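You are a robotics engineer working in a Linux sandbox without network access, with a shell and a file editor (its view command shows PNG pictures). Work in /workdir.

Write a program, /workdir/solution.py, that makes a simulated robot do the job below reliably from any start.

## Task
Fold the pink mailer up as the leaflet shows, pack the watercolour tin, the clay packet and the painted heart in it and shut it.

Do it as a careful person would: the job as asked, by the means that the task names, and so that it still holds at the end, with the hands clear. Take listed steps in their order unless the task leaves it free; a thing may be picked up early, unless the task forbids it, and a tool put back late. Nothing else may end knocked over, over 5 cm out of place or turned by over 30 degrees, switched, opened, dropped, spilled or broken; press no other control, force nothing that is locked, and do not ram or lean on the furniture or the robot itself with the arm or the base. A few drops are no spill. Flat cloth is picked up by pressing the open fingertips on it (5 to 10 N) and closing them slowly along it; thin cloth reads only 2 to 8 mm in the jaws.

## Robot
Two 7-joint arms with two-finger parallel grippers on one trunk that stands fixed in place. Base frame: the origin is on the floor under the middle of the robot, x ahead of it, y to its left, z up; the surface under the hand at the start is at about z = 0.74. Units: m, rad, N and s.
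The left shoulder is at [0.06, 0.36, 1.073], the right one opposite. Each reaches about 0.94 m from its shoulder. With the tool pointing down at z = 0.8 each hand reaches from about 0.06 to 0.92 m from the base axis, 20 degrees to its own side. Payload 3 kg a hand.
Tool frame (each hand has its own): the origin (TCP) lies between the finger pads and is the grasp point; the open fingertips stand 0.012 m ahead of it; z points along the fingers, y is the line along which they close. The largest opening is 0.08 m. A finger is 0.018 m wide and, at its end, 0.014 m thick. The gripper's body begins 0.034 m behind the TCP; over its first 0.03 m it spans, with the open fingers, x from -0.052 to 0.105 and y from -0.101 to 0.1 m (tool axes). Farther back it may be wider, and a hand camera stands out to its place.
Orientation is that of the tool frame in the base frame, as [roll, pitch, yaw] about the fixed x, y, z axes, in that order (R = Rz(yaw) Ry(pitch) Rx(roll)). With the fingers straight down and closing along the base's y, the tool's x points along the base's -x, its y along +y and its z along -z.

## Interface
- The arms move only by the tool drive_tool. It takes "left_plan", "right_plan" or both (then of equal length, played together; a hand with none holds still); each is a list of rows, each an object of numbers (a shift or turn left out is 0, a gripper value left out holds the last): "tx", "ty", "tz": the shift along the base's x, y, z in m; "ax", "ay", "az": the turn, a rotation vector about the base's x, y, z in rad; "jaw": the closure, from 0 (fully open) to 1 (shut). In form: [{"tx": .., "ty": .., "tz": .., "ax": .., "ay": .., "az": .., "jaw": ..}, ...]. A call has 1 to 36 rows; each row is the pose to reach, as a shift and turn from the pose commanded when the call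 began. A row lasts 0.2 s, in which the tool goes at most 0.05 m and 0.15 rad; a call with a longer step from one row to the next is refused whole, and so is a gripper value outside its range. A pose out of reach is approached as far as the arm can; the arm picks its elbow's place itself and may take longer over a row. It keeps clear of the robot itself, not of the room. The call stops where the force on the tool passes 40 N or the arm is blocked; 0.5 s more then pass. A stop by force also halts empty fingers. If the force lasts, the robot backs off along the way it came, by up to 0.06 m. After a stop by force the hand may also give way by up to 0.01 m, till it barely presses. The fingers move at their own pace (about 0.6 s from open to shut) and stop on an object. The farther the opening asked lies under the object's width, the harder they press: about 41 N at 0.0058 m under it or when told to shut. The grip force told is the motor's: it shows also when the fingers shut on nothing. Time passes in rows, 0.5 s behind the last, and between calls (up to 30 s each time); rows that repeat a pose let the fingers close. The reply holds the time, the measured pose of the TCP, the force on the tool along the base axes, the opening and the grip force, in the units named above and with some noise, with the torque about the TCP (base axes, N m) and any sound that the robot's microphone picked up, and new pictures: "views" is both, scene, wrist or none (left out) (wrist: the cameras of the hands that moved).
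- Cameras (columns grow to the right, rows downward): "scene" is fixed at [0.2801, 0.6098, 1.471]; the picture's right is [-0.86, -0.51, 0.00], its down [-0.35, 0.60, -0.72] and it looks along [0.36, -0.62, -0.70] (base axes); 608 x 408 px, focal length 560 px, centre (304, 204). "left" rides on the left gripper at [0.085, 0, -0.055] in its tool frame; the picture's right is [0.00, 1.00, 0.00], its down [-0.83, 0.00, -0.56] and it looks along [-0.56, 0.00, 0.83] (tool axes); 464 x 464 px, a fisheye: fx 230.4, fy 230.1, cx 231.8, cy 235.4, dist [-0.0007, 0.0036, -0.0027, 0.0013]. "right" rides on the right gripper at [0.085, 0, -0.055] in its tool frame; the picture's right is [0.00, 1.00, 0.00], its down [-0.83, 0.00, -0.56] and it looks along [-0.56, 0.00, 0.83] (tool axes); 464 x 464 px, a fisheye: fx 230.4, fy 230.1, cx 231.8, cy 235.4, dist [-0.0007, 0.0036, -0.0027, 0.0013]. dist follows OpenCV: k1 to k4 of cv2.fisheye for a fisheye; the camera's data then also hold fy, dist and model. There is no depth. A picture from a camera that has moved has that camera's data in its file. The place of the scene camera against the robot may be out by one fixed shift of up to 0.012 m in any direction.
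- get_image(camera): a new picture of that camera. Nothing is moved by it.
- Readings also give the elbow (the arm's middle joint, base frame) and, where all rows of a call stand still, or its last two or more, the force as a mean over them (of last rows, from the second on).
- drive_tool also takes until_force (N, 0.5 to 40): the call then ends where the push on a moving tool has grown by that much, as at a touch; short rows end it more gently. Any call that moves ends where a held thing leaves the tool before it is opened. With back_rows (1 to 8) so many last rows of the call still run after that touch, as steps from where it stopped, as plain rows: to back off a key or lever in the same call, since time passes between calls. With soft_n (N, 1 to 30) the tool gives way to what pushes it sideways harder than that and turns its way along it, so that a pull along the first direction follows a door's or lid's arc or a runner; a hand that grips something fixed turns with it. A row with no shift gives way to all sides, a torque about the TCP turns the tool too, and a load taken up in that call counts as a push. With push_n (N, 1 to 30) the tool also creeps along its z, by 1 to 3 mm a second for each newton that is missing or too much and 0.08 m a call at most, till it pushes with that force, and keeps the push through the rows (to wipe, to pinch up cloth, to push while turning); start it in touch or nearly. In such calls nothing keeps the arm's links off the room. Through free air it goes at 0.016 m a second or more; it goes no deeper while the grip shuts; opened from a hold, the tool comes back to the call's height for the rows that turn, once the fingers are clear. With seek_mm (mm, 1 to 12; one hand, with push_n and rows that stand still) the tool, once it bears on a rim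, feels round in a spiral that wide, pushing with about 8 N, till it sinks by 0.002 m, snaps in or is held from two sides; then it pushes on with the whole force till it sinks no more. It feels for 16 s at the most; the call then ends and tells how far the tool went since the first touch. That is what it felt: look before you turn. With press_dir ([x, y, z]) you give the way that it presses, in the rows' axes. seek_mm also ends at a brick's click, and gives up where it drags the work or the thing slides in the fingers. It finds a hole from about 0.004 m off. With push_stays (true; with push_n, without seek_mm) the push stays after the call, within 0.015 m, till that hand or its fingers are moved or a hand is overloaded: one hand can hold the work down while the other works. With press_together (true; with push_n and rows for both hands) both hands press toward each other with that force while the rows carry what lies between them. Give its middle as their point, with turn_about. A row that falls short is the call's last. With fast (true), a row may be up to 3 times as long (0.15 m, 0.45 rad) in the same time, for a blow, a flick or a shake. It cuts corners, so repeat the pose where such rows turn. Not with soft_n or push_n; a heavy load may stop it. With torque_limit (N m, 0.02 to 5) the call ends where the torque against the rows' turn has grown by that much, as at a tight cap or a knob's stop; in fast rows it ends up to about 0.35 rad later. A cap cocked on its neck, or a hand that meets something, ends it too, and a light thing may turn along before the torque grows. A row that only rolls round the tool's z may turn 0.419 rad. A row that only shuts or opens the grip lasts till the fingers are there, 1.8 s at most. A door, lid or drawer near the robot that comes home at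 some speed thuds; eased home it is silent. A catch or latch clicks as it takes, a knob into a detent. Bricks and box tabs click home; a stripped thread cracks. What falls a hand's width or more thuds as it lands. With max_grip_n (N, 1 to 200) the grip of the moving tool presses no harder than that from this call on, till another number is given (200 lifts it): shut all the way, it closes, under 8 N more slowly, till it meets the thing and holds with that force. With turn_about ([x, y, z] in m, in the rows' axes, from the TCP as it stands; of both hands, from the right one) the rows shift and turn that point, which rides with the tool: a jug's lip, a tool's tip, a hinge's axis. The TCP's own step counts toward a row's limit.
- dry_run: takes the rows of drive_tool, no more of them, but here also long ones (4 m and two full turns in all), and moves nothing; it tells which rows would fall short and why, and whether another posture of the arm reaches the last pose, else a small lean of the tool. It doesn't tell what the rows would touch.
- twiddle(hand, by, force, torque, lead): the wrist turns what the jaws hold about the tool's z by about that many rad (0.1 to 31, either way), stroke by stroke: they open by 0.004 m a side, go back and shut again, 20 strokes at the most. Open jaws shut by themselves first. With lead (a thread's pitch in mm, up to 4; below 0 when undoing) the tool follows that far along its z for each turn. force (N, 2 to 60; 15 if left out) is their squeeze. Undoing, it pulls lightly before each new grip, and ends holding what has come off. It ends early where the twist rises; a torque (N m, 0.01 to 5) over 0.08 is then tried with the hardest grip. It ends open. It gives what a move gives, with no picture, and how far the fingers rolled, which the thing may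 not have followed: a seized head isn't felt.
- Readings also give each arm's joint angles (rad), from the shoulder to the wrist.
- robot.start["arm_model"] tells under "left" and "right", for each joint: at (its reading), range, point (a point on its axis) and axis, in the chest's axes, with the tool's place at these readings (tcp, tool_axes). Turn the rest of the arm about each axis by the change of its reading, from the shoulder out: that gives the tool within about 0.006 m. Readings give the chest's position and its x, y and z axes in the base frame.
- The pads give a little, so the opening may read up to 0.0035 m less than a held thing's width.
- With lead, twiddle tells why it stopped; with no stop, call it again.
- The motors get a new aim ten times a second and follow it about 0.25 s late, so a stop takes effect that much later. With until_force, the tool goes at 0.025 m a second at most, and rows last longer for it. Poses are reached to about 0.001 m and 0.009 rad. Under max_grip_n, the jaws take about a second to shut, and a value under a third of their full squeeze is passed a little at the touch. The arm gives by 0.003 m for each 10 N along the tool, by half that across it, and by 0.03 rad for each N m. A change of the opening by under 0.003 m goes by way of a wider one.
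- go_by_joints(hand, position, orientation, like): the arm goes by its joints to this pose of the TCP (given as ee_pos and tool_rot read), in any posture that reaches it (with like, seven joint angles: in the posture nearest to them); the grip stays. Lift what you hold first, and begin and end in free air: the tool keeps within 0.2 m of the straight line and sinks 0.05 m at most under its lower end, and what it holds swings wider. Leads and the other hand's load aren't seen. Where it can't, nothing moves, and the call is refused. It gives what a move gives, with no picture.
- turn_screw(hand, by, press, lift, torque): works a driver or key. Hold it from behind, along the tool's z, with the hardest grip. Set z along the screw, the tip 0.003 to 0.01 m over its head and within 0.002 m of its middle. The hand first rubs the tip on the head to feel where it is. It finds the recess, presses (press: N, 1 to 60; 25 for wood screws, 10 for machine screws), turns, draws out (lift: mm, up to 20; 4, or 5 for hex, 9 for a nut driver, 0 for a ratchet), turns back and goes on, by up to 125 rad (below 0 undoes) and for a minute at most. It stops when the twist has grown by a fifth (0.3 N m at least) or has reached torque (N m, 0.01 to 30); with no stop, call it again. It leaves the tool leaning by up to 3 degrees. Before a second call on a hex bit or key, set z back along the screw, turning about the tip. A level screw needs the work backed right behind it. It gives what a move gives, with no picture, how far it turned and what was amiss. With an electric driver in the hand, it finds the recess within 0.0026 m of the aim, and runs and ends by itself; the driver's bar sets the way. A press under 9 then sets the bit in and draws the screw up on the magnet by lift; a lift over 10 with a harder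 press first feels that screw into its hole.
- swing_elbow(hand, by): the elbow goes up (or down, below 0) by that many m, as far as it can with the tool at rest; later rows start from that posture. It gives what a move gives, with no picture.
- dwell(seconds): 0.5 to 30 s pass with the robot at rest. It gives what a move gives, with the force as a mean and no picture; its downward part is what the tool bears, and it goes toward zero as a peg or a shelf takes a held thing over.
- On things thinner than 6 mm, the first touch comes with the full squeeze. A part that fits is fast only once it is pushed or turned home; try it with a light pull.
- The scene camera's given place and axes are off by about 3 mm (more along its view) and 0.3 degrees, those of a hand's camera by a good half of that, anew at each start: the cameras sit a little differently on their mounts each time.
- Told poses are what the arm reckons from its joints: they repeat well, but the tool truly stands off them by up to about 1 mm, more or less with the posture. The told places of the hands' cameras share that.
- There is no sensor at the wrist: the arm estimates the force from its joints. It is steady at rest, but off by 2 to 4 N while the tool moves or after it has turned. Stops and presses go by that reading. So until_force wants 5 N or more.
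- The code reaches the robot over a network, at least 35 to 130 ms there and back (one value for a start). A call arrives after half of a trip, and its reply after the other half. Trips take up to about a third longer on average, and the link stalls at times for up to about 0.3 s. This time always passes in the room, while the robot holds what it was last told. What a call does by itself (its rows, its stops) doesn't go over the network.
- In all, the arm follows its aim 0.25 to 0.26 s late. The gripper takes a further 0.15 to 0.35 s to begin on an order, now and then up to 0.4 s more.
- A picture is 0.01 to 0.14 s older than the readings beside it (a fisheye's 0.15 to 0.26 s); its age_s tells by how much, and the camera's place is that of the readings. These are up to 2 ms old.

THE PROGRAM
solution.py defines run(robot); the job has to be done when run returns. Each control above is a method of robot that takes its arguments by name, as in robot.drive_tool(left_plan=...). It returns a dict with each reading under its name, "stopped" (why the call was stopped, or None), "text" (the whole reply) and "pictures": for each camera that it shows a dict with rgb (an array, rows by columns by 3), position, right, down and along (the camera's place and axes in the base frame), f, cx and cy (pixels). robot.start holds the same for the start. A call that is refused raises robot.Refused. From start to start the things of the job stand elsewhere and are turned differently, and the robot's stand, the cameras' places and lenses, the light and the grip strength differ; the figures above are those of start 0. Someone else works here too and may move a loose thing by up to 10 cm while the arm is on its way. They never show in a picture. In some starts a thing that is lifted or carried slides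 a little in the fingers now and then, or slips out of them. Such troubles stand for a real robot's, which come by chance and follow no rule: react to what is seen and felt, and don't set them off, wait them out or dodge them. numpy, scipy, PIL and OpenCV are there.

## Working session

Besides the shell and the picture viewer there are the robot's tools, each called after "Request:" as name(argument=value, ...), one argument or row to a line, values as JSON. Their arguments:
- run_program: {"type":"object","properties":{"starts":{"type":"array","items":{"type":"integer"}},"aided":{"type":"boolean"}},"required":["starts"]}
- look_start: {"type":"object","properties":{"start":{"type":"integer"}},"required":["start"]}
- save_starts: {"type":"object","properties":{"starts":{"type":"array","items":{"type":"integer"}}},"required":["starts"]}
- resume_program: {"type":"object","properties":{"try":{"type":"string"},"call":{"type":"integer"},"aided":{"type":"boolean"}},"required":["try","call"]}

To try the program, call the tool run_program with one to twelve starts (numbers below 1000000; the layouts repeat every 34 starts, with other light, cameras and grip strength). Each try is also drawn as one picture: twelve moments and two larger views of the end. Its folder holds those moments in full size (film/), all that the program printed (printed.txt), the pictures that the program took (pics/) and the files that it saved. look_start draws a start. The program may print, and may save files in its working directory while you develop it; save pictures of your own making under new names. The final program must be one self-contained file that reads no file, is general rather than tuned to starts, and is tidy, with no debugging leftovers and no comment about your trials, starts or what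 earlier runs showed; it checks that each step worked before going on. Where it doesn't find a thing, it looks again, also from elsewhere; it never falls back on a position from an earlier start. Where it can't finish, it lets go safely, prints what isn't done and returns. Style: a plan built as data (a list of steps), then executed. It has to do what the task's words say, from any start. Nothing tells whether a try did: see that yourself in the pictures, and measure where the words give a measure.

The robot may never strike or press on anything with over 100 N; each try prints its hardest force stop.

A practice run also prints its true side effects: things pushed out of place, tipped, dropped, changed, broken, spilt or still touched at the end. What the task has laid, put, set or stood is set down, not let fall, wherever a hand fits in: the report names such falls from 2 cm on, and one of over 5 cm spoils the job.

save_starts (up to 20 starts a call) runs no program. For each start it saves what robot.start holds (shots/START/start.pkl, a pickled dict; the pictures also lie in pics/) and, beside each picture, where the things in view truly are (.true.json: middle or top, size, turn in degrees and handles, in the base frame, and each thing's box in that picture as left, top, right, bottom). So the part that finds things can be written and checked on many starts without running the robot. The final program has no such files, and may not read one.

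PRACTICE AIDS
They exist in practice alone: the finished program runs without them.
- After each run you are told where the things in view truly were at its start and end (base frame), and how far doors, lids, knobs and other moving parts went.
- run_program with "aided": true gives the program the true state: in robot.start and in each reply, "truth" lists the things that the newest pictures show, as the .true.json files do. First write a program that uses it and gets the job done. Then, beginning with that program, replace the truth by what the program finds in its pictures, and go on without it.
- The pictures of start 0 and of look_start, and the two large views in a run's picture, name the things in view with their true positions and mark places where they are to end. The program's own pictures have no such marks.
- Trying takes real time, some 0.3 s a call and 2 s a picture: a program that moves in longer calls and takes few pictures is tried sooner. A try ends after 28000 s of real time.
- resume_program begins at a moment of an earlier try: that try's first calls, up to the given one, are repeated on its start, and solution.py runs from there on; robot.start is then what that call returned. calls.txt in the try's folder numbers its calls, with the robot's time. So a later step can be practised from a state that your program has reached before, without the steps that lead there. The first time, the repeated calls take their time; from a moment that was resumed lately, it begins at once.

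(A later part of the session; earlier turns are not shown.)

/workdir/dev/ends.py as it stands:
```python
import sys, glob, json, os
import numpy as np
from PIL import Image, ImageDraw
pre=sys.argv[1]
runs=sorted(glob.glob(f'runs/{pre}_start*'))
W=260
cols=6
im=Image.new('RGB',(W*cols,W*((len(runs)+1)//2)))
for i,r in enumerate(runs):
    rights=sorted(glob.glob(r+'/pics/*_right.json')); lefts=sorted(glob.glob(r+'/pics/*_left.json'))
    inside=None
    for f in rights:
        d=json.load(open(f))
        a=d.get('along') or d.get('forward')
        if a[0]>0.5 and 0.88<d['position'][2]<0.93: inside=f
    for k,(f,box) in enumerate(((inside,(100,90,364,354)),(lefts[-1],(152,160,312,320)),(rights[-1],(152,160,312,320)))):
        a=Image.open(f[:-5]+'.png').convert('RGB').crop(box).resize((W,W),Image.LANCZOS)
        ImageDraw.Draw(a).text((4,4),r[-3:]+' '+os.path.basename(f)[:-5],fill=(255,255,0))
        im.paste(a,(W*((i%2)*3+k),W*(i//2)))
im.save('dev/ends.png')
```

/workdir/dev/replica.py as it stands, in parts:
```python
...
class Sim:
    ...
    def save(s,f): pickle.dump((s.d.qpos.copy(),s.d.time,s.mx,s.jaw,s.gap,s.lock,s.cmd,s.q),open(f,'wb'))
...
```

Request:
run_program(
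  starts=[159,160,161,162,163,164,165,166,167,168,169,170],
)

```text
start 159: the program ran to its end; ended at 671 s after 327 calls; force stops 0; side effects: none; picture: runs/066_start159/film.png
truly, at the start (base frame, m): pink mailer middle [0.553, 0.262, 0.741], turned -84.0 degrees; watercolour tin middle [0.681, -0.136, 0.754], turned -92.0 degrees; pink mailer inside top [0.557, 0.262, 0.743], turned -84.0 degrees; clay packet middle [0.597, -0.127, 0.754], turned -101.0 degrees; painted heart middle [0.511, -0.119, 0.754], turned -86.0 degrees; gift board middle [0.597, -0.127, 0.743], turned -96.0 degrees; flower centre middle [0.547, -0.435, 0.747], turned 0.0 degrees; flower centre middle [0.601, -0.435, 0.747], turned 0.0 degrees; pink mailer left outer wall middle [0.541, 0.381, 0.741], turned to -0.0 degrees (shut 90.0, open 0.0); flower centre middle [0.493, -0.435, 0.747], turned 0.0 degrees; pink mailer left front ear middle [0.459, 0.362, 0.741], turned to -0.0 degrees (shut 90.0, open 0.0); pink mailer left wall top middle [0.538, 0.416, 0.741], turned to 0.0 degrees (shut 90.0, open 0.0); flower centre middle [0.655, -0.435, 0.747], turned 0.0 degrees; tallest stem middle [0.605, -0.508, 0.827], turned -90.0 degrees; pink mailer left inner wall middle [0.535, 0.45, 0.741], turned to 0.0 degrees (shut 90.0, open 0.0); pink mailer front wall middle [0.468, 0.254, 0.741], turned to -0.0 degrees (shut 90.0, open 0.0)
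truly, at the end (base frame, m): pink mailer right wall top middle [0.505, 0.098, 0.805], turned to 89.2 degrees (shut 90.0, open 0.0); pink mailer left wall top middle [0.501, 0.269, 0.804], turned to 90.6 degrees (shut 90.0, open 0.0); pink mailer right outer wall middle [0.505, 0.095, 0.773], turned to 89.6 degrees (shut 90.0, open 0.0); pink mailer left outer wall middle [0.501, 0.272, 0.773], turned to 89.6 degrees (shut 90.0, open 0.0); pink mailer right inner wall middle [0.505, 0.102, 0.774], turned to 90.2 degrees (shut 90.0, open 0.0); pink mailer left inner wall middle [0.501, 0.265, 0.773], turned to 88.7 degrees (shut 90.0, open 0.0); gift board middle [0.597, -0.127, 0.743], turned -96.0 degrees; pink mailer lid middle [0.503, 0.184, 0.802], turned to 91.3 degrees (shut 90.0, open 0.0); pink mailer tuck flap middle [0.452, 0.182, 0.772], turned to 88.2 degrees (shut 90.0, open 0.0); pink mailer front wall middle [0.447, 0.182, 0.773], turned to 86.4 degrees (shut 90.0, open 0.0); flower centre middle [0.493, -0.435, 0.747], turned 0.0 degrees
truly, parts that move: pink mailer left outer wall turns from 90 (shut) to 0 (open) degrees: -0 at the start, -0 to 90.4 on the way, 89.6 at the end; pink mailer left front ear turns from 90 (shut) to 0 (open) degrees: -0 at the start, -6.5 to 128.9 on the way, 89.4 at the end; pink mailer left wall top turns from 90 (shut) to 0 (open) degrees: 0 at the start, -0.6 to 92.8 on the way, 90.6 at the end; pink mailer left inner wall turns from 90 (shut) to 0 (open) degrees: 0 at the start, 0 to 106.6 on the way, 88.7 at the end; pink mailer front wall turns from 90 (shut) to 0 (open) degrees: -0 at the start, -0 to 139.3 on the way, 86.4 at the end; pink mailer left back ear turns from 90 (shut) to 0 (open) degrees: 0 at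 the start, -1.4 to 126.1 on the way, 89.5 at the end; pink mailer back wall turns from 90 (shut) to 0 (open) degrees: -0 at the start, -0 to 91.2 on the way, 91.2 at the end; pink mailer right inner wall turns from 90 (shut) to 0 (open) degrees: 0 at the start, 0 to 108.7 on the way, 90.2 at the end
The mailer is folded, packed and shut.

start 160: the program ran to its end; ended at 633 s after 317 calls; force stops 0; side effects: none; picture: runs/066_start160/film.png
truly, at the start (base frame, m): pink mailer middle [0.613, 0.125, 0.741], turned -90.0 degrees; watercolour tin middle [0.692, -0.228, 0.754], turned -80.0 degrees; pink mailer inside top [0.617, 0.125, 0.743], turned -90.0 degrees; clay packet middle [0.608, -0.237, 0.754], turned -89.0 degrees; painted heart middle [0.522, -0.247, 0.754], turned -74.0 degrees; pink mailer front wall middle [0.528, 0.125, 0.741], turned to 0.0 degrees (shut 90.0, open 0.0); pink mailer back wall middle [0.699, 0.125, 0.741], turned to -0.0 degrees (shut 90.0, open 0.0); pink mailer left outer wall middle [0.613, 0.245, 0.741], turned to -0.0 degrees (shut 90.0, open 0.0); pink mailer left front ear middle [0.529, 0.234, 0.741], turned to -0.0 degrees (shut 90.0, open 0.0); pink mailer right outer wall middle [0.613, 0.005, 0.741], turned to -0.0 degrees (shut 90.0, open 0.0); pink mailer right front ear middle [0.529, 0.016, 0.741], turned to -0.0 degrees (shut 90.0, open 0.0); pink mailer left back ear middle [0.697, 0.234, 0.741], turned to 0.0 degrees (shut 90.0, open 0.0); pink mailer left wall top middle [0.613, 0.28, 0.741], turned to 0.0 degrees (shut 90.0, open 0.0); pink mailer right back ear middle [0.697, 0.016, 0.741], turned to 0.0 degrees (shut 90.0, open 0.0); pink mailer right wall top middle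 [0.613, -0.03, 0.741], turned to 0.0 degrees (shut 90.0, open 0.0); pink mailer left inner wall middle [0.613, 0.314, 0.741], turned to 0.0 degrees (shut 90.0, open 0.0)
truly, at the end (base frame, m): pink mailer left wall top middle [0.506, 0.224, 0.805], turned to 89.1 degrees (shut 90.0, open 0.0); pink mailer right wall top middle [0.512, 0.054, 0.805], turned to 89.7 degrees (shut 90.0, open 0.0); pink mailer left outer wall middle [0.506, 0.227, 0.773], turned to 89.6 degrees (shut 90.0, open 0.0); pink mailer right outer wall middle [0.513, 0.051, 0.773], turned to 89.6 degrees (shut 90.0, open 0.0); pink mailer left inner wall middle [0.506, 0.22, 0.774], turned to 90.3 degrees (shut 90.0, open 0.0); pink mailer right inner wall middle [0.512, 0.058, 0.774], turned to 89.6 degrees (shut 90.0, open 0.0); gift board middle [0.608, -0.237, 0.743], turned -84.0 degrees; pink mailer lid middle [0.51, 0.139, 0.802], turned to 91.3 degrees (shut 90.0, open 0.0); pink mailer front wall middle [0.454, 0.137, 0.773], turned to 86.9 degrees (shut 90.0, open 0.0); yellow napkin middle [0.858, 0.531, 0.764], its own corners [[0.891, 0.517, 0.744], [0.93, 0.454, 0.751], [0.776, 0.581, 0.741], [0.87, 0.596, 0.74]], 21% lying open
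truly, parts that move: pink mailer front wall turns from 90 (shut) to 0 (open) degrees: 0 at the start, 0 to 139.9 on the way, 86.9 at the end; pink mailer back wall turns from 90 (shut) to 0 (open) degrees: -0 at the start, -0 to 91.2 on the way, 91.2 at the end; pink mailer left outer wall turns from 90 (shut) to 0 (open) degrees: -0 at the start, -0.1 to 90.4 on the way, 89.6 at the end; pink mailer left front ear turns from 90 (shut) to 0 (open) degrees: -0 at the start, -7 to 130.4 on the way, 89.4 at the end; pink mailer right outer wall turns from 90 (shut) to 0 (open) degrees: -0 at the start, -0.1 to 90.4 on the way, 89.6 at the end; pink mailer right front ear turns from 90 (shut) to 0 (open) degrees: -0 at the start, -7 to 126.9 on the way, 89.4 at the end; pink mailer left back ear turns from 90 (shut) to 0 (open) degrees: 0 at the start, -1.4 to 127.3 on the way, 89.5 at the end; pink mailer left wall top turns from 90 (shut) to 0 (open) degrees: 0 at the start, -0.7 to 95.7 on the way, 89.1 at the end
The mailer is folded, packed and shut.

start 161: the program ran to its end; ended at 676 s after 324 calls; force stops 0; side effects: none; picture: runs/066_start161/film.png
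truly, at the start (base frame, m): pink mailer middle [0.628, 0.253, 0.741], turned -94.0 degrees; watercolour tin middle [0.738, -0.14, 0.754], turned -82.0 degrees; pink mailer inside top [0.632, 0.252, 0.743], turned -94.0 degrees; clay packet middle [0.653, -0.147, 0.754], turned -91.0 degrees; painted heart middle [0.567, -0.153, 0.754], turned -76.0 degrees; gift board middle [0.653, -0.147, 0.743], turned -86.0 degrees; pink mailer left outer wall middle [0.637, 0.372, 0.741], turned to -0.0 degrees (shut 90.0, open 0.0); pink mailer left front ear middle [0.552, 0.368, 0.741], turned to -0.0 degrees (shut 90.0, open 0.0); pink mailer left wall top middle [0.64, 0.407, 0.741], turned to 0.0 degrees (shut 90.0, open 0.0); pink mailer front wall middle [0.543, 0.259, 0.741], turned to 0.0 degrees (shut 90.0, open 0.0); pink mailer left inner wall middle [0.642, 0.441, 0.741], turned to 0.0 degrees (shut 90.0, open 0.0); pink mailer left back ear middle [0.72, 0.355, 0.741], turned to 0.0 degrees (shut 90.0, open 0.0); pink mailer back wall middle [0.713, 0.246, 0.741], turned to -0.0 degrees (shut 90.0, open 0.0); flower centre middle [0.597, -0.435, 0.747], turned 0.0 degrees; flower centre middle [0.651, -0.435, 0.747], turned 0.0 degrees; flower centre middle [0.543, -0.435, 0.747], turned 0.0 degrees
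truly, at the end (base frame, m): pink mailer middle [0.547, 0.145, 0.741], turned -91.0 degrees; pink mailer right wall top middle [0.546, 0.059, 0.805], turned to 88.8 degrees (shut 90.0, open 0.0); pink mailer left wall top middle [0.549, 0.23, 0.805], turned to 89.6 degrees (shut 90.0, open 0.0); pink mailer right outer wall middle [0.546, 0.056, 0.773], turned to 89.6 degrees (shut 90.0, open 0.0); pink mailer left outer wall middle [0.549, 0.233, 0.773], turned to 89.6 degrees (shut 90.0, open 0.0); pink mailer right inner wall middle [0.546, 0.063, 0.774], turned to 90.5 degrees (shut 90.0, open 0.0); pink mailer left inner wall middle [0.549, 0.226, 0.774], turned to 89.7 degrees (shut 90.0, open 0.0); gift board middle [0.653, -0.147, 0.743], turned -86.0 degrees; pink mailer lid middle [0.547, 0.145, 0.802], turned to 91.3 degrees (shut 90.0, open 0.0); pink mailer tuck flap middle [0.496, 0.146, 0.772], turned to 88.2 degrees (shut 90.0, open 0.0); pink mailer front wall middle [0.491, 0.146, 0.773], turned to 86.7 degrees (shut 90.0, open 0.0); flower centre middle [0.543, -0.435, 0.747], turned 0.0 degrees; flower centre middle [0.597, -0.435, 0.747], turned 0.0 degrees; flower centre middle [0.651, -0.435, 0.747], turned 0.0 degrees; short stem middle [0.547, -0.508, 0.807], turned -90.0 degrees
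truly, parts that move: pink mailer left outer wall turns from 90 (shut) to 0 (open) degrees: -0 at the start, -0.1 to 90.4 on the way, 89.6 at the end; pink mailer left front ear turns from 90 (shut) to 0 (open) degrees: -0 at the start, -6.7 to 128.6 on the way, 89.4 at the end; pink mailer left wall top turns from 90 (shut) to 0 (open) degrees: 0 at the start, -0.5 to 95.9 on the way, 89.6 at the end; pink mailer front wall turns from 90 (shut) to 0 (open) degrees: 0 at the start, 0 to 139.6 on the way, 86.7 at the end; pink mailer left inner wall turns from 90 (shut) to 0 (open) degrees: 0 at the start, 0 to 105.9 on the way, 89.7 at the end; pink mailer left back ear turns from 90 (shut) to 0 (open) degrees: 0 at the start, -1.3 to 126.8 on the way, 89.5 at the end; pink mailer back wall turns from 90 (shut) to 0 (open) degrees: -0 at the start, -0 to 91.2 on the way, 91.2 at the end; pink mailer right front ear turns from 90 (shut) to 0 (open) degrees: -0 at the start, -6.7 to 128.7 on the way, 89.4 at the end
The mailer is folded, packed and shut.

start 162: the program ran to its end; ended at 665 s after 329 calls; force stops 0; side effects: none; picture: runs/066_start162/film.png
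truly, at the start (base frame, m): pink mailer middle [0.58, 0.197, 0.741], turned -90.0 degrees; watercolour tin middle [0.683, -0.132, 0.754], turned -84.0 degrees; pink mailer inside top [0.584, 0.197, 0.743], turned -90.0 degrees; clay packet middle [0.598, -0.134, 0.754], turned -93.0 degrees; painted heart middle [0.512, -0.137, 0.754], turned -78.0 degrees; gift board middle [0.598, -0.134, 0.743], turned -88.0 degrees; pink mailer left outer wall middle [0.581, 0.317, 0.741], turned to -0.0 degrees (shut 90.0, open 0.0); pink mailer left wall top middle [0.581, 0.352, 0.741], turned to 0.0 degrees (shut 90.0, open 0.0); pink mailer left inner wall middle [0.581, 0.386, 0.741], turned to 0.0 degrees (shut 90.0, open 0.0); pink mailer left back ear middle [0.665, 0.306, 0.741], turned to 0.0 degrees (shut 90.0, open 0.0); pink mailer left front ear middle [0.496, 0.306, 0.741], turned to -0.0 degrees (shut 90.0, open 0.0); pink mailer back wall middle [0.666, 0.197, 0.741], turned to -0.0 degrees (shut 90.0, open 0.0); pink mailer front wall middle [0.495, 0.197, 0.741], turned to 0.0 degrees (shut 90.0, open 0.0); pink mailer right inner wall middle [0.58, 0.008, 0.741], turned to 0.0 degrees (shut 90.0, open 0.0); pink mailer left lid wing middle [0.75, 0.297, 0.741], turned to 0.0 degrees (shut 90.0, open 0.0); flower centre middle [0.655, -0.485, 0.747], turned 0.0 degrees
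truly, at the end (base frame, m): pink mailer right wall top middle [0.504, 0.098, 0.805], turned to 88.9 degrees (shut 90.0, open 0.0); pink mailer left wall top middle [0.504, 0.268, 0.805], turned to 89.2 degrees (shut 90.0, open 0.0); pink mailer right outer wall middle [0.504, 0.094, 0.773], turned to 89.6 degrees (shut 90.0, open 0.0); pink mailer left outer wall middle [0.504, 0.271, 0.773], turned to 89.6 degrees (shut 90.0, open 0.0); pink mailer right inner wall middle [0.504, 0.102, 0.774], turned to 90.4 degrees (shut 90.0, open 0.0); pink mailer left inner wall middle [0.504, 0.264, 0.774], turned to 90.2 degrees (shut 90.0, open 0.0); gift board middle [0.598, -0.134, 0.743], turned -88.0 degrees; pink mailer lid middle [0.504, 0.183, 0.802], turned to 91.3 degrees (shut 90.0, open 0.0); pink mailer front wall middle [0.448, 0.183, 0.773], turned to 86.5 degrees (shut 90.0, open 0.0); yellow napkin middle [0.858, 0.581, 0.764], its own corners [[0.891, 0.567, 0.744], [0.93, 0.504, 0.751], [0.776, 0.631, 0.741], [0.87, 0.646, 0.74]], 21% lying open
truly, parts that move: pink mailer left outer wall turns from 90 (shut) to 0 (open) degrees: -0 at the start, -0.1 to 90.4 on the way, 89.6 at the end; pink mailer left wall top turns from 90 (shut) to 0 (open) degrees: 0 at the start, -0.6 to 96.5 on the way, 89.2 at the end; pink mailer left inner wall turns from 90 (shut) to 0 (open) degrees: 0 at the start, 0 to 106.8 on the way, 90.2 at the end; pink mailer left back ear turns from 90 (shut) to 0 (open) degrees: 0 at the start, -1.4 to 127.4 on the way, 89.5 at the end; pink mailer left front ear turns from 90 (shut) to 0 (open) degrees: -0 at the start, -6.7 to 129.2 on the way, 89.4 at the end; pink mailer back wall turns from 90 (shut) to 0 (open) degrees: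 -0 at the start, -0 to 91.2 on the way, 91.2 at the end; pink mailer front wall turns from 90 (shut) to 0 (open) degrees: 0 at the start, 0 to 139.5 on the way, 86.5 at the end; pink mailer right inner wall turns from 90 (shut) to 0 (open) degrees: 0 at the start, 0 to 108.3 on the way, 90.4 at the end
The mailer is folded, packed and shut.

start 163: the program ran to its end; ended at 684 s after 346 calls; force stops 0; side effects: none; picture: runs/066_start163/film.png
truly, at the start (base frame, m): pink mailer middle [0.563, 0.175, 0.741], turned -90.0 degrees; watercolour tin middle [0.637, -0.148, 0.754], turned -78.0 degrees; pink mailer inside top [0.567, 0.175, 0.743], turned -90.0 degrees; clay packet middle [0.553, -0.161, 0.754], turned -87.0 degrees; painted heart middle [0.468, -0.173, 0.754], turned -72.0 degrees; gift board middle [0.553, -0.161, 0.743], turned -82.0 degrees; pink mailer left outer wall middle [0.563, 0.295, 0.741], turned to -0.0 degrees (shut 90.0, open 0.0); pink mailer front wall middle [0.478, 0.175, 0.741], turned to 0.0 degrees (shut 90.0, open 0.0); pink mailer left front ear middle [0.479, 0.284, 0.741], turned to -0.0 degrees (shut 90.0, open 0.0); pink mailer left wall top middle [0.563, 0.33, 0.741], turned to 0.0 degrees (shut 90.0, open 0.0); pink mailer back wall middle [0.649, 0.175, 0.741], turned to -0.0 degrees (shut 90.0, open 0.0); pink mailer left back ear middle [0.647, 0.284, 0.741], turned to 0.0 degrees (shut 90.0, open 0.0); pink mailer left inner wall middle [0.563, 0.364, 0.741], turned to 0.0 degrees (shut 90.0, open 0.0); pink mailer right outer wall middle [0.563, 0.055, 0.741], turned to -0.0 degrees (shut 90.0, open 0.0); pink mailer right front ear middle [0.479, 0.066, 0.741], turned to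 -0.0 degrees (shut 90.0, open 0.0); pink mailer right back ear middle [0.647, 0.066, 0.741], turned to 0.0 degrees (shut 90.0, open 0.0)
truly, at the end (base frame, m): pink mailer right wall top middle [0.482, 0.108, 0.805], turned to 89.7 degrees (shut 90.0, open 0.0); pink mailer left wall top middle [0.482, 0.279, 0.805], turned to 89.6 degrees (shut 90.0, open 0.0); pink mailer right outer wall middle [0.482, 0.105, 0.773], turned to 89.6 degrees (shut 90.0, open 0.0); pink mailer left outer wall middle [0.482, 0.282, 0.773], turned to 89.6 degrees (shut 90.0, open 0.0); pink mailer right inner wall middle [0.482, 0.112, 0.774], turned to 89.6 degrees (shut 90.0, open 0.0); pink mailer left inner wall middle [0.482, 0.275, 0.774], turned to 89.8 degrees (shut 90.0, open 0.0); gift board middle [0.553, -0.161, 0.743], turned -82.0 degrees; pink mailer lid middle [0.482, 0.193, 0.802], turned to 91.3 degrees (shut 90.0, open 0.0); pink mailer tuck flap middle [0.43, 0.193, 0.772], turned to 88.2 degrees (shut 90.0, open 0.0); pink mailer front wall middle [0.426, 0.193, 0.773], turned to 86.8 degrees (shut 90.0, open 0.0); yellow napkin middle [0.808, 0.581, 0.764], its own corners [[0.841, 0.567, 0.744], [0.88, 0.504, 0.751], [0.726, 0.631, 0.741], [0.82, 0.646, 0.74]], 21% lying open
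truly, parts that move: pink mailer left outer wall turns from 90 (shut) to 0 (open) degrees: -0 at the start, -0.1 to 90.4 on the way, 89.6 at the end; pink mailer front wall turns from 90 (shut) to 0 (open) degrees: 0 at the start, 0 to 140.1 on the way, 86.8 at the end; pink mailer left front ear turns from 90 (shut) to 0 (open) degrees: -0 at the start, -7.4 to 128.8 on the way, 89.4 at the end; pink mailer left wall top turns from 90 (shut) to 0 (open) degrees: 0 at the start, -0.6 to 97.1 on the way, 89.6 at the end; pink mailer back wall turns from 90 (shut) to 0 (open) degrees: -0 at the start, -0 to 91.2 on the way, 91.2 at the end; pink mailer left back ear turns from 90 (shut) to 0 (open) degrees: 0 at the start, -1.4 to 128 on the way, 89.5 at the end; pink mailer left inner wall turns from 90 (shut) to 0 (open) degrees: 0 at the start, 0 to 107 on the way, 89.8 at the end; pink mailer right outer wall turns from 90 (shut) to 0 (open) degrees: -0 at the start, -0.2 to 90.4 on the way, 89.6 at the end
Trouble while trying to pack the watercolour tin: stopped in row 4 (right hand): the held thing left the tool; the commanded pose is now the measured one
The mailer is folded, packed and shut.

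start 164: the program ran to its end; ended at 670 s after 328 calls; force stops 0; side effects: none; picture: runs/066_start164/film.png
truly, at the start (base frame, m): pink mailer middle [0.587, 0.201, 0.741], turned -88.0 degrees; watercolour tin middle [0.698, -0.135, 0.754], turned -84.0 degrees; pink mailer inside top [0.591, 0.202, 0.743], turned -88.0 degrees; clay packet middle [0.613, -0.139, 0.754], turned -93.0 degrees; painted heart middle [0.528, -0.142, 0.754], turned -78.0 degrees; gift board middle [0.613, -0.139, 0.743], turned -88.0 degrees; pink mailer front wall middle [0.502, 0.198, 0.741], turned to 0.0 degrees (shut 90.0, open 0.0); pink mailer left front ear middle [0.499, 0.307, 0.741], turned to -0.0 degrees (shut 90.0, open 0.0); pink mailer right front ear middle [0.508, 0.089, 0.741], turned to -0.0 degrees (shut 90.0, open 0.0); pink mailer left outer wall middle [0.583, 0.321, 0.741], turned to -0.0 degrees (shut 90.0, open 0.0); pink mailer back wall middle [0.673, 0.205, 0.741], turned to -0.0 degrees (shut 90.0, open 0.0); pink mailer right outer wall middle [0.592, 0.082, 0.741], turned to -0.0 degrees (shut 90.0, open 0.0); pink mailer right inner wall middle [0.595, 0.012, 0.741], turned to 0.0 degrees (shut 90.0, open 0.0); pink mailer left wall top middle [0.581, 0.356, 0.741], turned to 0.0 degrees (shut 90.0, open 0.0); pink mailer left back ear middle [0.667, 0.313, 0.741], turned to 0.0 degrees (shut 90.0, open 0.0); pink mailer right wall top middle [0.593, 0.047, 0.741], turned to 0.0 degrees (shut 90.0, open 0.0)
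truly, at the end (base frame, m): pink mailer middle [0.5, 0.185, 0.741], turned -92.0 degrees; pink mailer left wall top middle [0.503, 0.27, 0.805], turned to 89.2 degrees (shut 90.0, open 0.0); pink mailer right wall top middle [0.498, 0.1, 0.805], turned to 88.2 degrees (shut 90.0, open 0.0); pink mailer left outer wall middle [0.503, 0.274, 0.773], turned to 89.6 degrees (shut 90.0, open 0.0); pink mailer right outer wall middle [0.498, 0.097, 0.773], turned to 89.6 degrees (shut 90.0, open 0.0); pink mailer left inner wall middle [0.503, 0.267, 0.774], turned to 90.2 degrees (shut 90.0, open 0.0); pink mailer right inner wall middle [0.498, 0.104, 0.774], turned to 91.2 degrees (shut 90.0, open 0.0); gift board middle [0.613, -0.139, 0.743], turned -88.0 degrees; pink mailer lid middle [0.501, 0.185, 0.802], turned to 91.3 degrees (shut 90.0, open 0.0); pink mailer front wall middle [0.444, 0.187, 0.773], turned to 86.2 degrees (shut 90.0, open 0.0); yellow napkin middle [0.858, 0.581, 0.764], its own corners [[0.891, 0.567, 0.744], [0.93, 0.504, 0.751], [0.776, 0.631, 0.741], [0.87, 0.646, 0.74]], 21% lying open
truly, parts that move: pink mailer front wall turns from 90 (shut) to 0 (open) degrees: 0 at the start, 0 to 139.8 on the way, 86.2 at the end; pink mailer left front ear turns from 90 (shut) to 0 (open) degrees: -0 at the start, -6.8 to 131.3 on the way, 89.4 at the end; pink mailer right front ear turns from 90 (shut) to 0 (open) degrees: -0 at the start, -6.8 to 126.2 on the way, 89.4 at the end; pink mailer left outer wall turns from 90 (shut) to 0 (open) degrees: -0 at the start, -0 to 90.4 on the way, 89.6 at the end; pink mailer back wall turns from 90 (shut) to 0 (open) degrees: -0 at the start, -0 to 91.2 on the way, 91.2 at the end; pink mailer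 right outer wall turns from 90 (shut) to 0 (open) degrees: -0 at the start, -0.1 to 90.4 on the way, 89.6 at the end; pink mailer right inner wall turns from 90 (shut) to 0 (open) degrees: 0 at the start, 0 to 112.8 on the way, 91.2 at the end; pink mailer left wall top turns from 90 (shut) to 0 (open) degrees: 0 at the start, -0.6 to 97.5 on the way, 89.2 at the end
The mailer is folded, packed and shut.

start 165: the program ran to its end; ended at 636 s after 318 calls; force stops 0; side effects: none; picture: runs/066_start165/film.png
truly, at the start (base frame, m): pink mailer middle [0.584, 0.213, 0.741], turned -86.0 degrees; watercolour tin middle [0.686, -0.187, 0.754], turned -90.0 degrees; pink mailer inside top [0.588, 0.213, 0.743], turned -86.0 degrees; clay packet middle [0.601, -0.182, 0.754], turned -99.0 degrees; painted heart middle [0.516, -0.177, 0.754], turned -84.0 degrees; gift board middle [0.601, -0.182, 0.743], turned -94.0 degrees; pink mailer front wall middle [0.499, 0.207, 0.741], turned to 0.0 degrees (shut 90.0, open 0.0); pink mailer left front ear middle [0.493, 0.315, 0.741], turned to -0.0 degrees (shut 90.0, open 0.0); pink mailer left outer wall middle [0.576, 0.332, 0.741], turned to -0.0 degrees (shut 90.0, open 0.0); pink mailer back wall middle [0.669, 0.219, 0.741], turned to -0.0 degrees (shut 90.0, open 0.0); pink mailer right front ear middle [0.508, 0.098, 0.741], turned to -0.0 degrees (shut 90.0, open 0.0); pink mailer right outer wall middle [0.592, 0.093, 0.741], turned to -0.0 degrees (shut 90.0, open 0.0); pink mailer left wall top middle [0.573, 0.367, 0.741], turned to 0.0 degrees (shut 90.0, open 0.0); pink mailer left back ear middle [0.66, 0.327, 0.741], turned to 0.0 degrees (shut 90.0, open 0.0); pink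 mailer right wall top middle [0.595, 0.058, 0.741], turned to 0.0 degrees (shut 90.0, open 0.0); pink mailer right back ear middle [0.675, 0.11, 0.741], turned to 0.0 degrees (shut 90.0, open 0.0)
truly, at the end (base frame, m): pink mailer right wall top middle [0.498, 0.116, 0.805], turned to 89.5 degrees (shut 90.0, open 0.0); pink mailer left wall top middle [0.492, 0.287, 0.805], turned to 89.2 degrees (shut 90.0, open 0.0); pink mailer right outer wall middle [0.498, 0.113, 0.773], turned to 89.6 degrees (shut 90.0, open 0.0); pink mailer left outer wall middle [0.492, 0.29, 0.773], turned to 89.6 degrees (shut 90.0, open 0.0); pink mailer right inner wall middle [0.498, 0.12, 0.774], turned to 89.8 degrees (shut 90.0, open 0.0); pink mailer left inner wall middle [0.492, 0.283, 0.774], turned to 90.1 degrees (shut 90.0, open 0.0); pink mailer lid middle [0.495, 0.201, 0.802], turned to 91.3 degrees (shut 90.0, open 0.0); gift board middle [0.601, -0.182, 0.743], turned -94.0 degrees; pink mailer tuck flap middle [0.444, 0.2, 0.772], turned to 88.2 degrees (shut 90.0, open 0.0); pink mailer front wall middle [0.439, 0.2, 0.773], turned to 87.0 degrees (shut 90.0, open 0.0)
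truly, parts that move: pink mailer front wall turns from 90 (shut) to 0 (open) degrees: 0 at the start, 0 to 139.3 on the way, 87 at the end; pink mailer left front ear turns from 90 (shut) to 0 (open) degrees: -0 at the start, -6.5 to 129.4 on the way, 89.4 at the end; pink mailer left outer wall turns from 90 (shut) to 0 (open) degrees: -0 at the start, -0 to 90.4 on the way, 89.6 at the end; pink mailer back wall turns from 90 (shut) to 0 (open) degrees: -0 at the start, -0 to 91.2 on the way, 91.2 at the end; pink mailer right front ear turns from 90 (shut) to 0 (open) degrees: -0 at the start, -6.5 to 131.1 on the way, 89.4 at the end; pink mailer right outer wall turns from 90 (shut) to 0 (open) degrees: -0 at the start, -0 to 90.4 on the way, 89.6 at the end; pink mailer left wall top turns from 90 (shut) to 0 (open) degrees: 0 at the start, -0.6 to 92.8 on the way, 89.2 at the end; pink mailer left back ear turns from 90 (shut) to 0 (open) degrees: 0 at the start, -1.4 to 123.4 on the way, 89.5 at the end
The mailer is folded, packed and shut.

start 166: the program ran to its end; ended at 667 s after 324 calls; force stops 0; side effects: none; picture: runs/066_start166/film.png
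truly, at the start (base frame, m): pink mailer middle [0.556, 0.313, 0.741], turned -98.0 degrees; watercolour tin middle [0.685, -0.09, 0.754], turned -93.0 degrees; pink mailer inside top [0.56, 0.312, 0.743], turned -98.0 degrees; clay packet middle [0.6, -0.08, 0.754], turned -102.0 degrees; painted heart middle [0.515, -0.07, 0.754], turned -87.0 degrees; gift board middle [0.6, -0.08, 0.743], turned -97.0 degrees; pink mailer front wall middle [0.472, 0.325, 0.741], turned to 0.0 degrees (shut 90.0, open 0.0); pink mailer right front ear middle [0.458, 0.217, 0.741], turned to -0.0 degrees (shut 90.0, open 0.0); pink mailer right outer wall middle [0.54, 0.194, 0.741], turned to -0.0 degrees (shut 90.0, open 0.0); pink mailer right wall top middle [0.535, 0.16, 0.741], turned to 0.0 degrees (shut 90.0, open 0.0); pink mailer right inner wall middle [0.53, 0.126, 0.741], turned to 0.0 degrees (shut 90.0, open 0.0); pink mailer left front ear middle [0.488, 0.432, 0.741], turned to -0.0 degrees (shut 90.0, open 0.0); pink mailer back wall middle [0.641, 0.301, 0.741], turned to -0.0 degrees (shut 90.0, open 0.0); pink mailer right back ear middle [0.625, 0.194, 0.741], turned to 0.0 degrees (shut 90.0, open 0.0); pink mailer left outer wall middle [0.573, 0.432, 0.741], turned to -0.0 degrees (shut 90.0, open 0.0); flower centre middle [0.547, -0.385, 0.747], turned 0.0 degrees
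truly, at the end (base frame, m): pink mailer left wall top middle [0.496, 0.267, 0.805], turned to 89.2 degrees (shut 90.0, open 0.0); pink mailer right wall top middle [0.498, 0.097, 0.805], turned to 88.8 degrees (shut 90.0, open 0.0); pink mailer left outer wall middle [0.496, 0.271, 0.773], turned to 89.6 degrees (shut 90.0, open 0.0); pink mailer right outer wall middle [0.498, 0.094, 0.773], turned to 89.6 degrees (shut 90.0, open 0.0); pink mailer left inner wall middle [0.497, 0.264, 0.774], turned to 90.2 degrees (shut 90.0, open 0.0); pink mailer right inner wall middle [0.498, 0.101, 0.774], turned to 90.6 degrees (shut 90.0, open 0.0); gift board middle [0.6, -0.08, 0.743], turned -97.0 degrees; pink mailer lid middle [0.497, 0.182, 0.802], turned to 91.3 degrees (shut 90.0, open 0.0); pink mailer front wall middle [0.441, 0.182, 0.773], turned to 86.8 degrees (shut 90.0, open 0.0); short stem middle [0.497, -0.458, 0.807], turned -90.0 degrees; shortest stem middle [0.551, -0.458, 0.797], turned -90.0 degrees; tallest stem middle [0.605, -0.458, 0.827], turned -90.0 degrees
truly, parts that move: pink mailer front wall turns from 90 (shut) to 0 (open) degrees: 0 at the start, 0 to 139.7 on the way, 86.8 at the end; pink mailer right front ear turns from 90 (shut) to 0 (open) degrees: -0 at the start, -6.7 to 131.5 on the way, 89.4 at the end; pink mailer right outer wall turns from 90 (shut) to 0 (open) degrees: -0 at the start, -0 to 90.4 on the way, 89.6 at the end; pink mailer right wall top turns from 90 (shut) to 0 (open) degrees: 0 at the start, -0.5 to 95.7 on the way, 88.8 at the end; pink mailer right inner wall turns from 90 (shut) to 0 (open) degrees: 0 at the start, 0 to 108.9 on the way, 90.6 at the end; pink mailer left front ear turns from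 90 (shut) to 0 (open) degrees: -0 at the start, -6.7 to 131.4 on the way, 89.4 at the end; pink mailer back wall turns from 90 (shut) to 0 (open) degrees: -0 at the start, -0 to 91.2 on the way, 91.2 at the end; pink mailer right back ear turns from 90 (shut) to 0 (open) degrees: 0 at the start, -1.4 to 124.6 on the way, 89.5 at the end
The mailer is folded, packed and shut.

start 167: the program ran to its end; ended at 655 s after 322 calls; force stops 0; side effects: none; picture: runs/066_start167/film.png
truly, at the start (base frame, m): pink mailer middle [0.504, 0.108, 0.741], turned -102.0 degrees; watercolour tin middle [0.651, -0.26, 0.754], turned -91.0 degrees; pink mailer inside top [0.508, 0.107, 0.743], turned -102.0 degrees; clay packet middle [0.567, -0.252, 0.754], turned -100.0 degrees; painted heart middle [0.481, -0.244, 0.754], turned -85.0 degrees; pink mailer left outer wall middle [0.528, 0.225, 0.741], turned to -0.0 degrees (shut 90.0, open 0.0); pink mailer left front ear middle [0.444, 0.231, 0.741], turned to -0.0 degrees (shut 90.0, open 0.0); pink mailer front wall middle [0.42, 0.125, 0.741], turned to -0.0 degrees (shut 90.0, open 0.0); pink mailer left wall top middle [0.536, 0.259, 0.741], turned to 0.0 degrees (shut 90.0, open 0.0); pink mailer left back ear middle [0.608, 0.197, 0.741], turned to 0.0 degrees (shut 90.0, open 0.0); pink mailer back wall middle [0.588, 0.09, 0.741], turned to -0.0 degrees (shut 90.0, open 0.0); pink mailer left inner wall middle [0.543, 0.293, 0.741], turned to 0.0 degrees (shut 90.0, open 0.0); gift board middle [0.567, -0.252, 0.743], turned -95.0 degrees; pink mailer right outer wall middle [0.479, -0.01, 0.741], turned to -0.0 degrees (shut 90.0, open 0.0); pink mailer right front ear middle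 [0.399, 0.019, 0.741], turned to -0.0 degrees (shut 90.0, open 0.0); pink mailer left lid wing middle [0.69, 0.171, 0.741], turned to 0.0 degrees (shut 90.0, open 0.0)
truly, at the end (base frame, m): pink mailer right wall top middle [0.485, 0.044, 0.805], turned to 88.8 degrees (shut 90.0, open 0.0); pink mailer left wall top middle [0.48, 0.214, 0.805], turned to 89.2 degrees (shut 90.0, open 0.0); pink mailer right outer wall middle [0.485, 0.041, 0.773], turned to 89.6 degrees (shut 90.0, open 0.0); pink mailer left outer wall middle [0.48, 0.218, 0.773], turned to 89.6 degrees (shut 90.0, open 0.0); pink mailer right inner wall middle [0.485, 0.048, 0.774], turned to 90.5 degrees (shut 90.0, open 0.0); pink mailer left inner wall middle [0.481, 0.211, 0.774], turned to 90.1 degrees (shut 90.0, open 0.0); gift board middle [0.567, -0.252, 0.743], turned -95.0 degrees; pink mailer lid middle [0.483, 0.129, 0.802], turned to 91.3 degrees (shut 90.0, open 0.0); pink mailer tuck flap middle [0.431, 0.128, 0.772], turned to 88.2 degrees (shut 90.0, open 0.0); pink mailer front wall middle [0.427, 0.128, 0.773], turned to 86.7 degrees (shut 90.0, open 0.0); yellow napkin middle [0.808, 0.481, 0.764], its own corners [[0.841, 0.467, 0.744], [0.88, 0.404, 0.751], [0.726, 0.531, 0.741], [0.82, 0.546, 0.74]], 21% lying open
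truly, parts that move: pink mailer left outer wall turns from 90 (shut) to 0 (open) degrees: -0 at the start, -0.1 to 90.4 on the way, 89.6 at the end; pink mailer left front ear turns from 90 (shut) to 0 (open) degrees: -0 at the start, -9.2 to 126.9 on the way, 89.4 at the end; pink mailer front wall turns from 90 (shut) to 0 (open) degrees: -0 at the start, -0 to 140.9 on the way, 86.7 at the end; pink mailer left wall top turns from 90 (shut) to 0 (open) degrees: 0 at the start, -0.6 to 93.5 on the way, 89.2 at the end; pink mailer left back ear turns from 90 (shut) to 0 (open) degrees: 0 at the start, -1.3 to 126.9 on the way, 89.5 at the end; pink mailer back wall turns from 90 (shut) to 0 (open) degrees: -0 at the start, -0 to 91.2 on the way, 91.2 at the end; pink mailer left inner wall turns from 90 (shut) to 0 (open) degrees: 0 at the start, 0 to 104.2 on the way, 90.1 at the end; pink mailer right outer wall turns from 90 (shut) to 0 (open) degrees: -0 at the start, -0.1 to 90.4 on the way, 89.6 at the end
The mailer is folded, packed and shut.

start 168: the program ran to its end; ended at 639 s after 317 calls; force stops 0; side effects: none; picture: runs/066_start168/film.png
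truly, at the start (base frame, m): pink mailer middle [0.563, 0.158, 0.741], turned -95.0 degrees; watercolour tin middle [0.693, -0.209, 0.754], turned -78.0 degrees; pink mailer inside top [0.567, 0.158, 0.743], turned -95.0 degrees; clay packet middle [0.609, -0.221, 0.754], turned -87.0 degrees; painted heart middle [0.524, -0.233, 0.754], turned -72.0 degrees; gift board middle [0.609, -0.221, 0.743], turned -82.0 degrees; pink mailer back wall middle [0.648, 0.151, 0.741], turned to -0.0 degrees (shut 90.0, open 0.0); pink mailer left back ear middle [0.655, 0.259, 0.741], turned to 0.0 degrees (shut 90.0, open 0.0); pink mailer left outer wall middle [0.572, 0.277, 0.741], turned to -0.0 degrees (shut 90.0, open 0.0); pink mailer lid middle [0.732, 0.144, 0.741], turned to -0.0 degrees (shut 90.0, open 0.0); pink mailer left lid wing middle [0.74, 0.244, 0.741], turned to 0.0 degrees (shut 90.0, open 0.0); pink mailer left wall top middle [0.575, 0.312, 0.741], turned to 0.0 degrees (shut 90.0, open 0.0); pink mailer right back ear middle [0.638, 0.043, 0.741], turned to 0.0 degrees (shut 90.0, open 0.0); pink mailer front wall middle [0.478, 0.165, 0.741], turned to 0.0 degrees (shut 90.0, open 0.0); pink mailer right outer wall middle [0.553, 0.038, 0.741], turned to -0.0 degrees (shut 90.0, open 0.0); pink mailer left front ear middle [0.488, 0.273, 0.741], turned to -0.0 degrees (shut 90.0, open 0.0)
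truly, at the end (base frame, m): pink mailer middle [0.503, 0.165, 0.741], turned -94.0 degrees; pink mailer left wall top middle [0.51, 0.25, 0.805], turned to 89.3 degrees (shut 90.0, open 0.0); pink mailer right wall top middle [0.497, 0.08, 0.805], turned to 88.9 degrees (shut 90.0, open 0.0); pink mailer left outer wall middle [0.51, 0.253, 0.773], turned to 89.6 degrees (shut 90.0, open 0.0); pink mailer right outer wall middle [0.497, 0.077, 0.773], turned to 89.6 degrees (shut 90.0, open 0.0); pink mailer left inner wall middle [0.51, 0.246, 0.774], turned to 90.1 degrees (shut 90.0, open 0.0); pink mailer right inner wall middle [0.497, 0.084, 0.774], turned to 90.5 degrees (shut 90.0, open 0.0); pink mailer lid middle [0.504, 0.165, 0.802], turned to 91.3 degrees (shut 90.0, open 0.0); pink mailer front wall middle [0.448, 0.169, 0.773], turned to 86.9 degrees (shut 90.0, open 0.0); gift board middle [0.609, -0.221, 0.743], turned -82.0 degrees; yellow napkin middle [0.858, 0.531, 0.764], its own corners [[0.891, 0.517, 0.744], [0.93, 0.454, 0.751], [0.776, 0.581, 0.741], [0.87, 0.596, 0.74]], 21% lying open
truly, parts that move: pink mailer back wall turns from 90 (shut) to 0 (open) degrees: -0 at the start, -0 to 91.2 on the way, 91.2 at the end; pink mailer left back ear turns from 90 (shut) to 0 (open) degrees: 0 at the start, -1.4 to 124.9 on the way, 89.5 at the end; pink mailer left outer wall turns from 90 (shut) to 0 (open) degrees: -0 at the start, -0 to 90.4 on the way, 89.6 at the end; pink mailer lid turns from 90 (shut) to 0 (open) degrees: -0 at the start, -4 to 91.3 on the way, 91.3 at the end; pink mailer left lid wing turns from 90 (shut) to 0 (open) degrees: 0 at the start, -0.1 to 131.7 on the way, 89 at the end; pink mailer left wall top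 turns from 90 (shut) to 0 (open) degrees: 0 at the start, -0.6 to 94.6 on the way, 89.3 at the end; pink mailer right back ear turns from 90 (shut) to 0 (open) degrees: 0 at the start, -1.5 to 137 on the way, 89.5 at the end; pink mailer front wall turns from 90 (shut) to 0 (open) degrees: 0 at the start, 0 to 139.8 on the way, 86.9 at the end
The mailer is folded, packed and shut.

start 169: the program ran to its end; ended at 705 s after 356 calls; force stops 0; side effects: none; picture: runs/066_start169/film.png
truly, at the start (base frame, m): pink mailer middle [0.639, 0.203, 0.741], turned -91.0 degrees; watercolour tin middle [0.741, -0.205, 0.754], turned -81.0 degrees; pink mailer inside top [0.643, 0.203, 0.743], turned -91.0 degrees; clay packet middle [0.656, -0.212, 0.754], turned -90.0 degrees; painted heart middle [0.57, -0.219, 0.754], turned -75.0 degrees; pink mailer front wall middle [0.553, 0.204, 0.741], turned to 0.0 degrees (shut 90.0, open 0.0); gift board middle [0.656, -0.212, 0.743], turned -85.0 degrees; pink mailer back wall middle [0.724, 0.202, 0.741], turned to -0.0 degrees (shut 90.0, open 0.0); pink mailer right outer wall middle [0.637, 0.083, 0.741], turned to -0.0 degrees (shut 90.0, open 0.0); pink mailer left outer wall middle [0.64, 0.323, 0.741], turned to -0.0 degrees (shut 90.0, open 0.0); pink mailer right front ear middle [0.553, 0.095, 0.741], turned to -0.0 degrees (shut 90.0, open 0.0); pink mailer left front ear middle [0.556, 0.313, 0.741], turned to -0.0 degrees (shut 90.0, open 0.0); pink mailer right back ear middle [0.721, 0.094, 0.741], turned to 0.0 degrees (shut 90.0, open 0.0); pink mailer left back ear middle [0.724, 0.311, 0.741], turned to 0.0 degrees (shut 90.0, open 0.0); pink mailer right wall top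 middle [0.637, 0.048, 0.741], turned to 0.0 degrees (shut 90.0, open 0.0); pink mailer left wall top middle [0.64, 0.358, 0.741], turned to 0.0 degrees (shut 90.0, open 0.0)
truly, at the end (base frame, m): pink mailer right wall top middle [0.55, 0.057, 0.805], turned to 89.5 degrees (shut 90.0, open 0.0); pink mailer left wall top middle [0.546, 0.227, 0.805], turned to 89.3 degrees (shut 90.0, open 0.0); pink mailer right outer wall middle [0.55, 0.053, 0.773], turned to 89.6 degrees (shut 90.0, open 0.0); pink mailer left outer wall middle [0.546, 0.231, 0.773], turned to 89.6 degrees (shut 90.0, open 0.0); pink mailer right inner wall middle [0.55, 0.061, 0.774], turned to 89.8 degrees (shut 90.0, open 0.0); pink mailer left inner wall middle [0.547, 0.223, 0.774], turned to 90.0 degrees (shut 90.0, open 0.0); gift board middle [0.656, -0.212, 0.743], turned -85.0 degrees; pink mailer lid middle [0.549, 0.142, 0.802], turned to 91.3 degrees (shut 90.0, open 0.0); pink mailer front wall middle [0.493, 0.141, 0.773], turned to 86.6 degrees (shut 90.0, open 0.0); pink mailer tuck flap middle [0.497, 0.141, 0.772], turned to 88.2 degrees (shut 90.0, open 0.0)
truly, parts that move: pink mailer front wall turns from 90 (shut) to 0 (open) degrees: 0 at the start, 0 to 139.5 on the way, 86.6 at the end; pink mailer back wall turns from 90 (shut) to 0 (open) degrees: -0 at the start, -0 to 91.2 on the way, 91.2 at the end; pink mailer right outer wall turns from 90 (shut) to 0 (open) degrees: -0 at the start, -0 to 90.4 on the way, 89.6 at the end; pink mailer left outer wall turns from 90 (shut) to 0 (open) degrees: -0 at the start, -0 to 90.4 on the way, 89.6 at the end; pink mailer right front ear turns from 90 (shut) to 0 (open) degrees: -0 at the start, -6.7 to 131.2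 on the way, 89.4 at the end; pink mailer left front ear turns from 90 (shut) to 0 (open) degrees: -0 at the start, -6.7 to 129.8 on the way, 89.4 at the end; pink mailer right back ear turns from 90 (shut) to 0 (open) degrees: 0 at the start, -1.5 to 126.2 on the way, 89.5 at the end; pink mailer left back ear turns from 90 (shut) to 0 (open) degrees: 0 at the start, -1.4 to 123.4 on the way, 89.5 at the end
Trouble while trying to pack the watercolour tin: the tin is no longer under the hand
The mailer is folded, packed and shut.

start 170: the program ran to its end; ended at 636 s after 318 calls; force stops 0; side effects: none; picture: runs/066_start170/film.png
truly, at the start (base frame, m): pink mailer middle [0.563, 0.075, 0.741], turned -90.0 degrees; watercolour tin middle [0.635, -0.308, 0.754], turned -91.0 degrees; pink mailer inside top [0.567, 0.075, 0.743], turned -90.0 degrees; clay packet middle [0.55, -0.301, 0.754], turned -100.0 degrees; painted heart middle [0.465, -0.294, 0.754], turned -85.0 degrees; gift board middle [0.55, -0.301, 0.743], turned -95.0 degrees; pink mailer right inner wall middle [0.563, -0.114, 0.741], turned to 0.0 degrees (shut 90.0, open 0.0); pink mailer front wall middle [0.478, 0.075, 0.741], turned to 0.0 degrees (shut 90.0, open 0.0); pink mailer right front ear middle [0.479, -0.034, 0.741], turned to -0.0 degrees (shut 90.0, open 0.0); pink mailer right wall top middle [0.563, -0.08, 0.741], turned to 0.0 degrees (shut 90.0, open 0.0); flower centre middle [0.551, -0.585, 0.747], turned 0.0 degrees; pink mailer left front ear middle [0.479, 0.184, 0.741], turned to -0.0 degrees (shut 90.0, open 0.0); flower centre middle [0.497, -0.585, 0.747], turned 0.0 degrees; flower centre middle [0.605, -0.585, 0.747],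 turned 0.0 degrees; pink mailer right outer wall middle [0.563, -0.045, 0.741], turned to -0.0 degrees (shut 90.0, open 0.0); flower centre middle [0.443, -0.585, 0.747], turned 0.0 degrees
truly, at the end (base frame, m): pink mailer middle [0.483, 0.114, 0.741], turned -91.0 degrees; pink mailer left wall top middle [0.484, 0.199, 0.805], turned to 89.6 degrees (shut 90.0, open 0.0); pink mailer right wall top middle [0.482, 0.029, 0.805], turned to 88.9 degrees (shut 90.0, open 0.0); pink mailer left outer wall middle [0.484, 0.202, 0.773], turned to 89.6 degrees (shut 90.0, open 0.0); pink mailer right outer wall middle [0.482, 0.025, 0.773], turned to 89.6 degrees (shut 90.0, open 0.0); pink mailer left inner wall middle [0.484, 0.195, 0.774], turned to 89.8 degrees (shut 90.0, open 0.0); pink mailer right inner wall middle [0.482, 0.032, 0.774], turned to 90.4 degrees (shut 90.0, open 0.0); pink mailer lid middle [0.483, 0.114, 0.802], turned to 91.3 degrees (shut 90.0, open 0.0); gift board middle [0.55, -0.301, 0.743], turned -95.0 degrees; pink mailer tuck flap middle [0.431, 0.114, 0.772], turned to 88.2 degrees (shut 90.0, open 0.0); pink mailer front wall middle [0.427, 0.115, 0.773], turned to 86.2 degrees (shut 90.0, open 0.0); yellow napkin middle [0.808, 0.481, 0.764], its own corners [[0.841, 0.467, 0.744], [0.88, 0.404, 0.751], [0.726, 0.531, 0.741], [0.82, 0.546, 0.74]], 21% lying open
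truly, parts that move: pink mailer right inner wall turns from 90 (shut) to 0 (open) degrees: 0 at the start, 0 to 112 on the way, 90.4 at the end; pink mailer front wall turns from 90 (shut) to 0 (open) degrees: 0 at the start, 0 to 140.3 on the way, 86.2 at the end; pink mailer right front ear turns from 90 (shut) to 0 (open) degrees: -0 at the start, -7.9 to 129 on the way, 89.4 at the end; pink mailer right wall top turns from 90 (shut) to 0 (open) degrees: 0 at the start, -0.6 to 97.3 on the way, 88.9 at the end; pink mailer left front ear turns from 90 (shut) to 0 (open) degrees: -0 at the start, -7.9 to 126.8 on the way, 89.4 at the end; pink mailer right outer wall turns from 90 (shut) to 0 (open) degrees: -0 at the start, -0.1 to 90.4 on the way, 89.6 at the end; pink mailer left outer wall turns from 90 (shut) to 0 (open) degrees: -0 at the start, -0.2 to 90.4 on the way, 89.6 at the end; pink mailer left wall top turns from 90 (shut) to 0 (open) degrees: 0 at the start, -0.6 to 98.7 on the way, 89.6 at the end
The mailer is folded, packed and shut.
```

```bash
cd /workdir && python dev/ends.py 066 && python - <<'E'
from PIL import Image, ImageDraw
import glob,os,json
W=300
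rows=[]
for s in (163,169):
    fs=sorted(glob.glob(f'runs/066_start{s}/pics/*_right.png'))
    L={int(os.path.basename(f)[:3]) for f in glob.glob(f'runs/066_start{s}/pics/*_left.png')}
    solo=[f for f in fs if int(os.path.basename(f)[:3])-1 not in L and int(os.path.basename(f)[:3])>200]
    rows.append([(s,f) for f in solo[:10]])
im=Image.new('RGB',(W*5,W*4))
for r,row in enumerate(rows):
    for i,(s,f) in enumerate(row):
        a=Image.open(f).convert('RGB').resize((W,W))
        ImageDraw.Draw(a).text((4,4),f'{s} '+os.path.basename(f)[:3],fill=(255,255,0))
        im.paste(a,(W*(i%5),W*(2*r+i//5)))
im.save('dev/m163.png')
E
```

```text
(no output)
```

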